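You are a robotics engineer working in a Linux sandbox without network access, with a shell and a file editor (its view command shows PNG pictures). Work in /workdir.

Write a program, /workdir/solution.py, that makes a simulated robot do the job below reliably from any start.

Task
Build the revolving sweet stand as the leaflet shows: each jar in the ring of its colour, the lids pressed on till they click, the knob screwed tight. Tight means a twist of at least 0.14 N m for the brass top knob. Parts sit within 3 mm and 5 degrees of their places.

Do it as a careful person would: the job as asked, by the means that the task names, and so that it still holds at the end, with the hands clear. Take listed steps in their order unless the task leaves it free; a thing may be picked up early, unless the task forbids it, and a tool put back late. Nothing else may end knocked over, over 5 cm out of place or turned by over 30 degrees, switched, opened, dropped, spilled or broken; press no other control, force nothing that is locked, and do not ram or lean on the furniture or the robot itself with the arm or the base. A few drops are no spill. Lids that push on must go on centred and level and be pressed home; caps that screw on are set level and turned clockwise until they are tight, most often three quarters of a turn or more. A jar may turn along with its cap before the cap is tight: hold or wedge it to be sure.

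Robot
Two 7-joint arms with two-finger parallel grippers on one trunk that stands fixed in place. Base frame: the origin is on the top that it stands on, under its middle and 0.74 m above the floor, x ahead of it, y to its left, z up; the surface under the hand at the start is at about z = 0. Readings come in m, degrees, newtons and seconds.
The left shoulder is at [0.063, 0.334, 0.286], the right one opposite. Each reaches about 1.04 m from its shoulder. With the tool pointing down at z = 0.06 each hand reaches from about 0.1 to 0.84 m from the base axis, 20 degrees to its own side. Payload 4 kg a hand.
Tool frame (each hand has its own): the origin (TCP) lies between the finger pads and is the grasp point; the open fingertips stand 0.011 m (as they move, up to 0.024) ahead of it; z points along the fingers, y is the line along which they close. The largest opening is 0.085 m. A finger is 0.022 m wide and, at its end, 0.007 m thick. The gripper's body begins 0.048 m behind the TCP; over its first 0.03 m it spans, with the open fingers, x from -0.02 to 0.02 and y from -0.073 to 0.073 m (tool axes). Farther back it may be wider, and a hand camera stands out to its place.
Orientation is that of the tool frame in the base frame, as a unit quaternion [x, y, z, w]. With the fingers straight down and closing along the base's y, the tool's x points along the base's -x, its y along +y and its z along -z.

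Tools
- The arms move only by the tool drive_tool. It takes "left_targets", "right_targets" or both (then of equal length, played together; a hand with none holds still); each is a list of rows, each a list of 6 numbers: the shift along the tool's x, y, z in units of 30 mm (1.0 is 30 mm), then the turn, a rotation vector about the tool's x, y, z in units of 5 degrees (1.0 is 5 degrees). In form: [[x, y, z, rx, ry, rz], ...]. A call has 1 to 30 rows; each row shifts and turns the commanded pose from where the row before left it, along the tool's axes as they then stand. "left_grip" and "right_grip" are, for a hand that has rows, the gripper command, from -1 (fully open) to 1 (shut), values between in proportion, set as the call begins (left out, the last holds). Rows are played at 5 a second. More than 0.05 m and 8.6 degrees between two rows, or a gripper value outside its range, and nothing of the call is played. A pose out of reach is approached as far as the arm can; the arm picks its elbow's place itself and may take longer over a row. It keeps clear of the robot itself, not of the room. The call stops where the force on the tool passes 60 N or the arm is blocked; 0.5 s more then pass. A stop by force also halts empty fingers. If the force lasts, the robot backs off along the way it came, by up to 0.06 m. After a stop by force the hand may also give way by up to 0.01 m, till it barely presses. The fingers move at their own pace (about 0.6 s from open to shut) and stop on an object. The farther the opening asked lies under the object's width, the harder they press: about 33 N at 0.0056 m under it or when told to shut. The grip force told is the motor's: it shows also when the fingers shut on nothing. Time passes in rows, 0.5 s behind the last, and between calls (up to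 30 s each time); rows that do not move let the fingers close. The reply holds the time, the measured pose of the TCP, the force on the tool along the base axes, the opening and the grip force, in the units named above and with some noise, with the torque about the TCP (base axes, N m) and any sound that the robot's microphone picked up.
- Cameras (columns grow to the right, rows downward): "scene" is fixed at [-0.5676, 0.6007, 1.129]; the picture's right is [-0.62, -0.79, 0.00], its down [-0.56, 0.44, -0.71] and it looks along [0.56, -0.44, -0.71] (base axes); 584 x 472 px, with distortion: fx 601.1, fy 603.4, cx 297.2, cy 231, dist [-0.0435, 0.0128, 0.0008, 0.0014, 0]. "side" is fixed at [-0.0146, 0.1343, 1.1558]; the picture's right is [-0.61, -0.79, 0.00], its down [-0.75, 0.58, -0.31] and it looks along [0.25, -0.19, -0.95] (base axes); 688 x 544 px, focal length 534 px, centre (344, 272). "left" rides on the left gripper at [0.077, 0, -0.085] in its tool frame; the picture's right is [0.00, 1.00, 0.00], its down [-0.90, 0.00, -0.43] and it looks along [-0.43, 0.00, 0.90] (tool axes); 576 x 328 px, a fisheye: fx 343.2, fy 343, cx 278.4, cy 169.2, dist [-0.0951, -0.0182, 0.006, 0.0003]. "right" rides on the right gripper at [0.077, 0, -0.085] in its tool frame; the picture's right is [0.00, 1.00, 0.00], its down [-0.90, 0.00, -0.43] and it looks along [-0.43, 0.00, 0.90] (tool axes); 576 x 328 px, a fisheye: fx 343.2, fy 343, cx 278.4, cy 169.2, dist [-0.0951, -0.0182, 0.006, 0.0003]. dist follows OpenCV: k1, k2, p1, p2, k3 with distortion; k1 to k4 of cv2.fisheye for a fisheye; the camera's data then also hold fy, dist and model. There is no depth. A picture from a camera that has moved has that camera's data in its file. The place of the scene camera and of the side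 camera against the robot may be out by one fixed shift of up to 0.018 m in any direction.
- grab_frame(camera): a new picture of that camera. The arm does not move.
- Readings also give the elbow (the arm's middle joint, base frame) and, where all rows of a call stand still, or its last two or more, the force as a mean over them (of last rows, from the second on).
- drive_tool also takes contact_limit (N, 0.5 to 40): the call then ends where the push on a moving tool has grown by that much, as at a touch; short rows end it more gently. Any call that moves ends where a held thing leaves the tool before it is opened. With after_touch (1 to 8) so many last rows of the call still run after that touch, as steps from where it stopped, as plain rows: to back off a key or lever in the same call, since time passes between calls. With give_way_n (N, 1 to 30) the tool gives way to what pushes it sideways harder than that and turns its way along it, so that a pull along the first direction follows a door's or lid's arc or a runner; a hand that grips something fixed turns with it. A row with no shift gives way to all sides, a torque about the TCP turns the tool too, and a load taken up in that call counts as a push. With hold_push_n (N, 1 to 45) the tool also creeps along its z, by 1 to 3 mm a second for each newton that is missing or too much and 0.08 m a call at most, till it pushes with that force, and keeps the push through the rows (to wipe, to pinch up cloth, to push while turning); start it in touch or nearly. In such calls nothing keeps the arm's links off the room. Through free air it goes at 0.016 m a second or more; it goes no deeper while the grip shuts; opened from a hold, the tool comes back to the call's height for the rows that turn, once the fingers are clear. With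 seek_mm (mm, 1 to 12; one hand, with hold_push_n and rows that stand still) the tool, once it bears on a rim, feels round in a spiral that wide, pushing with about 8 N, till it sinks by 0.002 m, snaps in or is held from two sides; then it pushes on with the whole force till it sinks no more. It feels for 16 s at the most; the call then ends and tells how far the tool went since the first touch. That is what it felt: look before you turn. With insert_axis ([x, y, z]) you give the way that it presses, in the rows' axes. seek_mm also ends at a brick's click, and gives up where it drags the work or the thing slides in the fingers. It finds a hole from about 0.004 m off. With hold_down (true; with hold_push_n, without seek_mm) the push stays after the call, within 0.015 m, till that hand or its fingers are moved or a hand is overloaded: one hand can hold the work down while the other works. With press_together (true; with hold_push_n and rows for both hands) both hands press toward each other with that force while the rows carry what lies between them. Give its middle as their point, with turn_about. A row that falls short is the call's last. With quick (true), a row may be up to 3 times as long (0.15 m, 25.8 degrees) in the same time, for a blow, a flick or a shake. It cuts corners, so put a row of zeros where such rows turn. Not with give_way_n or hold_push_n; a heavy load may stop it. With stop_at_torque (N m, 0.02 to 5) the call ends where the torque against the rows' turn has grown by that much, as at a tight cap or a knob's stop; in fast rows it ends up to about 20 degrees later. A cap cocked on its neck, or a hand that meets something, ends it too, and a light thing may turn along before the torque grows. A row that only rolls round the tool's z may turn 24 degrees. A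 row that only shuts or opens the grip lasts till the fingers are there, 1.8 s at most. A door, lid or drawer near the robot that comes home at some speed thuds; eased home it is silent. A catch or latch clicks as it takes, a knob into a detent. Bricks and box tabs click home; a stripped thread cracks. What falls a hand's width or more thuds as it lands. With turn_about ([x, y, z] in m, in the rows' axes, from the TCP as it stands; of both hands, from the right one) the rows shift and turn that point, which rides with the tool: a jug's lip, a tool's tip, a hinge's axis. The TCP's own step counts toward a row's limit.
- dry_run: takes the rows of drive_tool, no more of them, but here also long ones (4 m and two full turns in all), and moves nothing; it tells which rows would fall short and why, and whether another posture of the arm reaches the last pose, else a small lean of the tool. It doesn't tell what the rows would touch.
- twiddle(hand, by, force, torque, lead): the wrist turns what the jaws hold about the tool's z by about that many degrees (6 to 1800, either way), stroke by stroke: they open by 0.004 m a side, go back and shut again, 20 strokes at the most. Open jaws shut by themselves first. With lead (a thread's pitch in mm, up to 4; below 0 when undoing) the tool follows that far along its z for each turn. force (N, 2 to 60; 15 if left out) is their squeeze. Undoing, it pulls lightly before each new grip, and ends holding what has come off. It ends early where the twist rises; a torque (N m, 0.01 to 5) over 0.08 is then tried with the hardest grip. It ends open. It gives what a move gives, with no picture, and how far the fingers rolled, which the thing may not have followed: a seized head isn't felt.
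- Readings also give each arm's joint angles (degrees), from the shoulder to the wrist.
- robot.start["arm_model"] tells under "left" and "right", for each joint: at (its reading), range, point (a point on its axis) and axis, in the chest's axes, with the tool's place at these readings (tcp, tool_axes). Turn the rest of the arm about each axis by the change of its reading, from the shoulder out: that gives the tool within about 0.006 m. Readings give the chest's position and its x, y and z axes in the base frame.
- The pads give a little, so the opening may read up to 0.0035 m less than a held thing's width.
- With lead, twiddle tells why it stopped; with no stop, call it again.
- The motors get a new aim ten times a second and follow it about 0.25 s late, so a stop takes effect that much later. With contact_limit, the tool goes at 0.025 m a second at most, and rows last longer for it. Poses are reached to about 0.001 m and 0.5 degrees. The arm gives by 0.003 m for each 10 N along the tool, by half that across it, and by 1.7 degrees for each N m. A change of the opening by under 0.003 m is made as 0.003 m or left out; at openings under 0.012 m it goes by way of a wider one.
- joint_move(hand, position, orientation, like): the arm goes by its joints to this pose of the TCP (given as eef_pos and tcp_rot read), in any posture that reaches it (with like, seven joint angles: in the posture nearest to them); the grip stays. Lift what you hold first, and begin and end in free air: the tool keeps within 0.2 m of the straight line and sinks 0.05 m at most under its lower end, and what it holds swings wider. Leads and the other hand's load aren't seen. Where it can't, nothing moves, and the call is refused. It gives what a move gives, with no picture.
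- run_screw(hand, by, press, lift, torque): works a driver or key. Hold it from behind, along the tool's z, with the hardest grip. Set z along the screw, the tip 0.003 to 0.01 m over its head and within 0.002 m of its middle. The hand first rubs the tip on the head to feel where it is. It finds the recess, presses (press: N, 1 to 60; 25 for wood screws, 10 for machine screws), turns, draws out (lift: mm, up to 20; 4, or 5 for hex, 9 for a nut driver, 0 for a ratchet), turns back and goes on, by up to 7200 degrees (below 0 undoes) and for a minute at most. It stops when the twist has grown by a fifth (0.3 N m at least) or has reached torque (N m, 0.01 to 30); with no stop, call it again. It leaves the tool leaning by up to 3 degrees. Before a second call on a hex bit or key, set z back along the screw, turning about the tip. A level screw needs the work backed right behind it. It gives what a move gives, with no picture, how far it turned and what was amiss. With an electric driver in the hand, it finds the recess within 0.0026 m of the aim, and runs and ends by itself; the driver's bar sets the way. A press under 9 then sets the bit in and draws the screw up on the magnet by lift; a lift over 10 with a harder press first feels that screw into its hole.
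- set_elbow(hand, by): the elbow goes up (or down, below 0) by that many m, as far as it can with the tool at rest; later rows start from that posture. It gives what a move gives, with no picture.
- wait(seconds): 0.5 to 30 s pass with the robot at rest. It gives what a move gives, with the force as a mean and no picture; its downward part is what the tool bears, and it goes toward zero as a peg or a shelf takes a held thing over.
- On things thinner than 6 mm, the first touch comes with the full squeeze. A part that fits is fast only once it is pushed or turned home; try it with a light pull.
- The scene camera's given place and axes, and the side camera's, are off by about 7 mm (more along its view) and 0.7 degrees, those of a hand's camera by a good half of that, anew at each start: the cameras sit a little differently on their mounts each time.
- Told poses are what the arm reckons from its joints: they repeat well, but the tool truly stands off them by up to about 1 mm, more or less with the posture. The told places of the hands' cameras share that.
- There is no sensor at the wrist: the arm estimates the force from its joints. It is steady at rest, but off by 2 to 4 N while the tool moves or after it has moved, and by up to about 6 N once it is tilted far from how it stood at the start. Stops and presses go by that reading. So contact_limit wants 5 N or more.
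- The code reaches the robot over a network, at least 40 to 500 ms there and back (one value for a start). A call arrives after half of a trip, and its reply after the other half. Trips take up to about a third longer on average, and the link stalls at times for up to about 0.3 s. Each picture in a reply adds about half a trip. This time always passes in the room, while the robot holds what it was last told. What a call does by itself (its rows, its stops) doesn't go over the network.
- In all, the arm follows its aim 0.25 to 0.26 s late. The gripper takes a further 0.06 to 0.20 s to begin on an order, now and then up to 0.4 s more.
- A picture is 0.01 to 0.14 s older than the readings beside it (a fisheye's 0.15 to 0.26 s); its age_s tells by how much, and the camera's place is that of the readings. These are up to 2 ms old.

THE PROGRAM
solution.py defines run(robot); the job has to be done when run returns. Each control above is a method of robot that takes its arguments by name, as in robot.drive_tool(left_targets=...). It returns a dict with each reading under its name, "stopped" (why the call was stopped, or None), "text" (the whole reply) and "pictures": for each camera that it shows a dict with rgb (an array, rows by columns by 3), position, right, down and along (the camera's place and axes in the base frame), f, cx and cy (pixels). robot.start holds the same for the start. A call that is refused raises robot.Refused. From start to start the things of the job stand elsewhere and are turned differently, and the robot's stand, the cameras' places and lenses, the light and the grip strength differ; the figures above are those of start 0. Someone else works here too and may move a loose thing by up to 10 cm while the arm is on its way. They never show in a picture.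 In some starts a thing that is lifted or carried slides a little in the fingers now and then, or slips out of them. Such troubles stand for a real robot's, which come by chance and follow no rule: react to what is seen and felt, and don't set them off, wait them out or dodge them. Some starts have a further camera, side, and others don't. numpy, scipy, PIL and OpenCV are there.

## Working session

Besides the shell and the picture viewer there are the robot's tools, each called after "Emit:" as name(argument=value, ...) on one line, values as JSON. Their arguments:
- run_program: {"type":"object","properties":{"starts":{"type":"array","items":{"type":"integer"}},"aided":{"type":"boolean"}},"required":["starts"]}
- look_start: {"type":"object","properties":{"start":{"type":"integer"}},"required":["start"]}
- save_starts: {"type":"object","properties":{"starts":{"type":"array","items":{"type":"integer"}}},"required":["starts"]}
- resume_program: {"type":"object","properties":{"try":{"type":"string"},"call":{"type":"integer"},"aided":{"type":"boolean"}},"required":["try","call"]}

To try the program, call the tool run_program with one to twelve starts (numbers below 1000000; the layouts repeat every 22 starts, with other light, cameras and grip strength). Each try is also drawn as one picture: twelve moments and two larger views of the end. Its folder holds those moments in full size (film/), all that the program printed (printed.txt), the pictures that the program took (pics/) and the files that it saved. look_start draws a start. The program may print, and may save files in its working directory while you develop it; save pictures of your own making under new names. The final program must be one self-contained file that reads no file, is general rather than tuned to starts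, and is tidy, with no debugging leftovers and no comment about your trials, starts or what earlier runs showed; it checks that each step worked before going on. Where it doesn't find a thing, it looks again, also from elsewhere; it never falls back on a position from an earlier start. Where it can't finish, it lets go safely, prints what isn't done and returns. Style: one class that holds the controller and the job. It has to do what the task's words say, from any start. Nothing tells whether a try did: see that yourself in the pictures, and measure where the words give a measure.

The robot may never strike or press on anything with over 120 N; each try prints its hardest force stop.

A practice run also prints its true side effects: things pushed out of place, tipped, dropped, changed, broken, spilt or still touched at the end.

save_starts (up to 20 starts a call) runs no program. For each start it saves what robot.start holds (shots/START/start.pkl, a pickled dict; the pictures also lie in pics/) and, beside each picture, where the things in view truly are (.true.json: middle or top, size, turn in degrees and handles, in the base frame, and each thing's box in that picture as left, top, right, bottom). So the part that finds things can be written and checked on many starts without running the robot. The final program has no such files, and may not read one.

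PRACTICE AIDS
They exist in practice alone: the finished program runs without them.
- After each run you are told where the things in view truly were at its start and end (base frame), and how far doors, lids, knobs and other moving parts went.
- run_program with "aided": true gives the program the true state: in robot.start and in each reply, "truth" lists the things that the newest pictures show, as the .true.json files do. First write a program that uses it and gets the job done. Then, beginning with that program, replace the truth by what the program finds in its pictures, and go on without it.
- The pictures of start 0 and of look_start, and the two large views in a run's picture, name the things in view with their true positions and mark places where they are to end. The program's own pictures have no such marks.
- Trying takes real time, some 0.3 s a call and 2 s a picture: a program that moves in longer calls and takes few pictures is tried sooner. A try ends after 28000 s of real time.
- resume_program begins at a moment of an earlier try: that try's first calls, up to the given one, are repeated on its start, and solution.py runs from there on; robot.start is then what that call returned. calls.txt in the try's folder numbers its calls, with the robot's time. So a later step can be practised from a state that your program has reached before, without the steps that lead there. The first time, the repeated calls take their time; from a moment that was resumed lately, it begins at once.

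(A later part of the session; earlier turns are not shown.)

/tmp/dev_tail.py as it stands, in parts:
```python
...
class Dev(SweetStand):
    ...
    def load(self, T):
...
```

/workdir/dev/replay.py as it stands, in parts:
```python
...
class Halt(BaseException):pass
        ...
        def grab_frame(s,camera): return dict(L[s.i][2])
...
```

Emit:
resume_program(try="runs/017_start63", call=68, aided=true)

```text
start 63: the program ran to its end; ended at 159 s after 1 calls; force stops 0; side effects: none; picture: runs/018_start63/film.png
truly, at the start (base frame, m): sweet stand foot middle [0.248, -0.144, 0.091], turned -16.0 degrees; brass thrust washer middle [0.256, 0.261, 0.02], turned -93.0 degrees; sweet stand turntable middle [0.2, 0.083, 0.025], turned -101.0 degrees; red sweet jar middle [0.411, -0.136, 0.041], turned -11.0 degrees; green sweet jar middle [0.227, -0.324, 0.041], turned -159.0 degrees; yellow sweet jar middle [0.557, -0.414, 0.041], turned 10.0 degrees; brown sweet jar middle [0.334, -0.339, 0.041], turned 39.0 degrees; sweet stand sign middle [0.53, 0.154, 0.043], turned 137.0 degrees; sweet jar lid middle [0.406, -0.236, 0.014], turned 148.0 degrees; sweet jar lid middle [0.103, -0.215, 0.014], turned 35.0 degrees; sweet jar lid middle [0.191, -0.448, 0.014], turned 79.0 degrees; sweet jar lid middle [0.426, -0.449, 0.014], turned 79.0 degrees; brass top knob middle [0.288, 0.352, 0.011], turned 170.0 degrees; sweet stand leaflet middle [0.604, -0.145, 0.133], turned -96.0 degrees; peg board middle [0.331, 0.257, 0.023], turned -93.0 degrees
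truly, at the end (base frame, m): sweet stand foot middle [0.247, -0.145, 0.091], turned -16.0 degrees; brass thrust washer middle [0.248, -0.144, 0.032], turned -118.0 degrees; sweet stand turntable middle [0.248, -0.145, 0.059], turned -130.0 degrees; red sweet jar middle [0.411, -0.136, 0.041], turned -11.0 degrees; green sweet jar middle [0.227, -0.324, 0.041], turned -159.0 degrees; yellow sweet jar middle [0.557, -0.414, 0.041], turned 10.0 degrees; brown sweet jar middle [0.334, -0.339, 0.041], turned 39.0 degrees; sweet stand sign middle [0.436, 0.196, 0.025], turned -81.0 degrees; sweet jar lid middle [0.406, -0.236, 0.014], turned 148.0 degrees; sweet jar lid middle [0.103, -0.215, 0.014], turned 35.0 degrees; sweet jar lid middle [0.191, -0.448, 0.014], turned 79.0 degrees; sweet jar lid middle [0.426, -0.449, 0.014], turned 79.0 degrees; brass top knob middle [0.288, 0.352, 0.011], turned 170.0 degrees; peg board middle [0.331, 0.257, 0.023], turned -93.0 degrees; sweet stand leaflet middle [0.604, -0.145, 0.133], turned -96.0 degrees
{'clock': 158.0, 'stopped': None, 'heard': None, 'left_eef_pos': [0.5303, 0.154, 0.0771], 'left_opening': 0.0753, 'left_finger_force': 0.0, 'right_eef_pos': [0.3752, -0.3288, 0.5998], 'right_opening': 0.0403, 'right_finger_force': 0.1}
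[('sweet stand sign', [0.436, 0.196, 0.025], 90)]
```

```bash
cd /workdir; cmp dev/solution_017.py runs/017_start63/solution.py && echo "backup = the program of run 017"; cat > solution.py <<'EOF'
def run(robot):
    s = robot.start
    print({k: s.get(k) for k in ("clock", "stopped", "heard", "left_eef_pos", "left_opening", "left_force")})
    print([(u["centre"], u["tilt"]) for u in s.get("truth", []) if "sign" in u["name"]])
    for _ in range(6):
        r = robot.grab_frame(camera="left")
        print([(u["centre"], u["tilt"]) for u in r.get("truth", []) if "sign" in u["name"]])
        print(robot.wait(seconds=0.5)["clock"], end=" ")
EOF
sed -n 60,70p runs/017_start63/calls.txt
```

```text
backup = the program of run 017
60 141.2 s joint_move
61 147.7 s joint_move
62 148.8 s drive_tool
63 150.6 s drive_tool
64 150.9 s grab_frame
65 152.5 s drive_tool
66 154.9 s drive_tool
67 156.5 s drive_tool
68 158.0 s drive_tool
69 160.4 s drive_tool
70 162.4 s joint_move
```

Emit:
resume_program(try="runs/017_start63", call=65, aided=true)

```text
start 63: the program ran to its end; ended at 162 s after 12 calls; force stops 0; side effects: none; picture: runs/019_start63/film.png
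truly, at the start (base frame, m): sweet stand foot middle [0.248, -0.144, 0.091], turned -16.0 degrees; brass thrust washer middle [0.256, 0.261, 0.02], turned -93.0 degrees; sweet stand turntable middle [0.2, 0.083, 0.025], turned -101.0 degrees; red sweet jar middle [0.411, -0.136, 0.041], turned -11.0 degrees; green sweet jar middle [0.227, -0.324, 0.041], turned -159.0 degrees; yellow sweet jar middle [0.557, -0.414, 0.041], turned 10.0 degrees; brown sweet jar middle [0.334, -0.339, 0.041], turned 39.0 degrees; sweet stand sign middle [0.53, 0.154, 0.043], turned 137.0 degrees; sweet jar lid middle [0.406, -0.236, 0.014], turned 148.0 degrees; sweet jar lid middle [0.103, -0.215, 0.014], turned 35.0 degrees; sweet jar lid middle [0.191, -0.448, 0.014], turned 79.0 degrees; sweet jar lid middle [0.426, -0.449, 0.014], turned 79.0 degrees; brass top knob middle [0.288, 0.352, 0.011], turned 170.0 degrees; sweet stand leaflet middle [0.604, -0.145, 0.133], turned -96.0 degrees; peg board middle [0.331, 0.257, 0.023], turned -93.0 degrees
truly, at the end (base frame, m): sweet stand foot middle [0.247, -0.145, 0.091], turned -16.0 degrees; brass thrust washer middle [0.248, -0.144, 0.032], turned -118.0 degrees; sweet stand turntable middle [0.248, -0.145, 0.059], turned -130.0 degrees; red sweet jar middle [0.411, -0.136, 0.041], turned -11.0 degrees; green sweet jar middle [0.227, -0.324, 0.041], turned -159.0 degrees; yellow sweet jar middle [0.557, -0.414, 0.041], turned 10.0 degrees; brown sweet jar middle [0.334, -0.339, 0.041], turned 39.0 degrees; sweet stand sign middle [0.436, 0.196, 0.025], turned -81.0 degrees; sweet jar lid middle [0.406, -0.236, 0.014], turned 148.0 degrees; sweet jar lid middle [0.103, -0.215, 0.014], turned 35.0 degrees; sweet jar lid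 middle [0.191, -0.448, 0.014], turned 79.0 degrees; sweet jar lid middle [0.426, -0.449, 0.014], turned 79.0 degrees; brass top knob middle [0.288, 0.352, 0.011], turned 170.0 degrees; peg board middle [0.331, 0.257, 0.023], turned -93.0 degrees; sweet stand leaflet middle [0.604, -0.145, 0.133], turned -96.0 degrees
{'clock': 152.5, 'stopped': None, 'heard': None, 'left_eef_pos': [0.5301, 0.1546, 0.114], 'left_opening': 0.0753, 'left_force': [0.8, 1.9, 2.1]}
[([0.428, 0.193, 0.022], 75)]
[([0.435, 0.195, 0.026], 90)]
154.1 [([0.436, 0.196, 0.025], 90)]
155.8 [([0.436, 0.196, 0.025], 90)]
157.4 [([0.436, 0.196, 0.025], 90)]
159.0 [([0.436, 0.196, 0.025], 90)]
160.7 [([0.436, 0.196, 0.025], 90)]
162.3
```

```bash
cd /workdir; cp solution.py dev/go_probe.py; cp dev/solution_017.py solution.py; wc -l solution.py
```

```text
1688 solution.py
```

```bash
cd /workdir; for s in 47 49 52 56 57 59 60 61 63 64; do cmp solution.py runs/017_start$s/solution.py || echo DIFF $s; done; cat runs/017_start*/printed.txt | sort | uniq -c
python3 - <<'EOF'
import ast,re,glob,pickle,collections
src=open('/workdir/solution.py').read(); t=ast.parse(src)
print('classes',[n.name for n in ast.walk(t) if isinstance(n,ast.ClassDef)],'longest line',max(map(len,src.splitlines())))
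names=[n.name for n in ast.walk(t) if isinstance(n,ast.FunctionDef)]+[a.asname or a.name for n in t.body if isinstance(n,(ast.Import,ast.ImportFrom)) for a in n.names]
print('unused',[n for n in names if len(re.findall(r'\b'+n+r'\b',src))<2], 'leftovers',re.findall(r'open\(|pickle|truth|sleep|debug|TODO',src))
for f in sorted(glob.glob('/workdir/runs/016_start*/log.pkl')):
    L=pickle.load(open(f,'rb')); k=max(i for i,l in enumerate(L) if l[0]=='twiddle')
    yaws=[u['yaw'] for l in L[k:] if l[0]=='grab_frame' for u in l[2].get('truth',[]) if 'knob' in u['name']]
    print(f.split('/')[-2],'|',str(L[k][2]['stopped'])[:70],'| knob yaw after tightening',yaws[0],'-> at end',yaws[-1])
    del L
EOF
```

```text
     10 The stand is built.
classes ['SweetStand'] longest line 120
unused ['__init__'] leftovers []
016_start45 | the twist at the wrist rose to the torque asked for | knob yaw after tightening 170.0 -> at end 170.0
016_start46 | the twist at the wrist rose to the torque asked for | knob yaw after tightening 97.0 -> at end 97.0
016_start48 | the twist at the wrist rose to the torque asked for | knob yaw after tightening -160.0 -> at end -160.0
016_start50 | the twist at the wrist rose to the torque asked for | knob yaw after tightening 93.0 -> at end 93.0
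016_start51 | the twist at the wrist rose to the torque asked for | knob yaw after tightening 61.0 -> at end 61.0
016_start53 | the twist at the wrist rose to the torque asked for | knob yaw after tightening 15.0 -> at end 15.0
016_start54 | the twist at the wrist rose to the torque asked for | knob yaw after tightening -162.0 -> at end -162.0
016_start55 | the twist at the wrist rose to the torque asked for | knob yaw after tightening -128.0 -> at end -128.0
```

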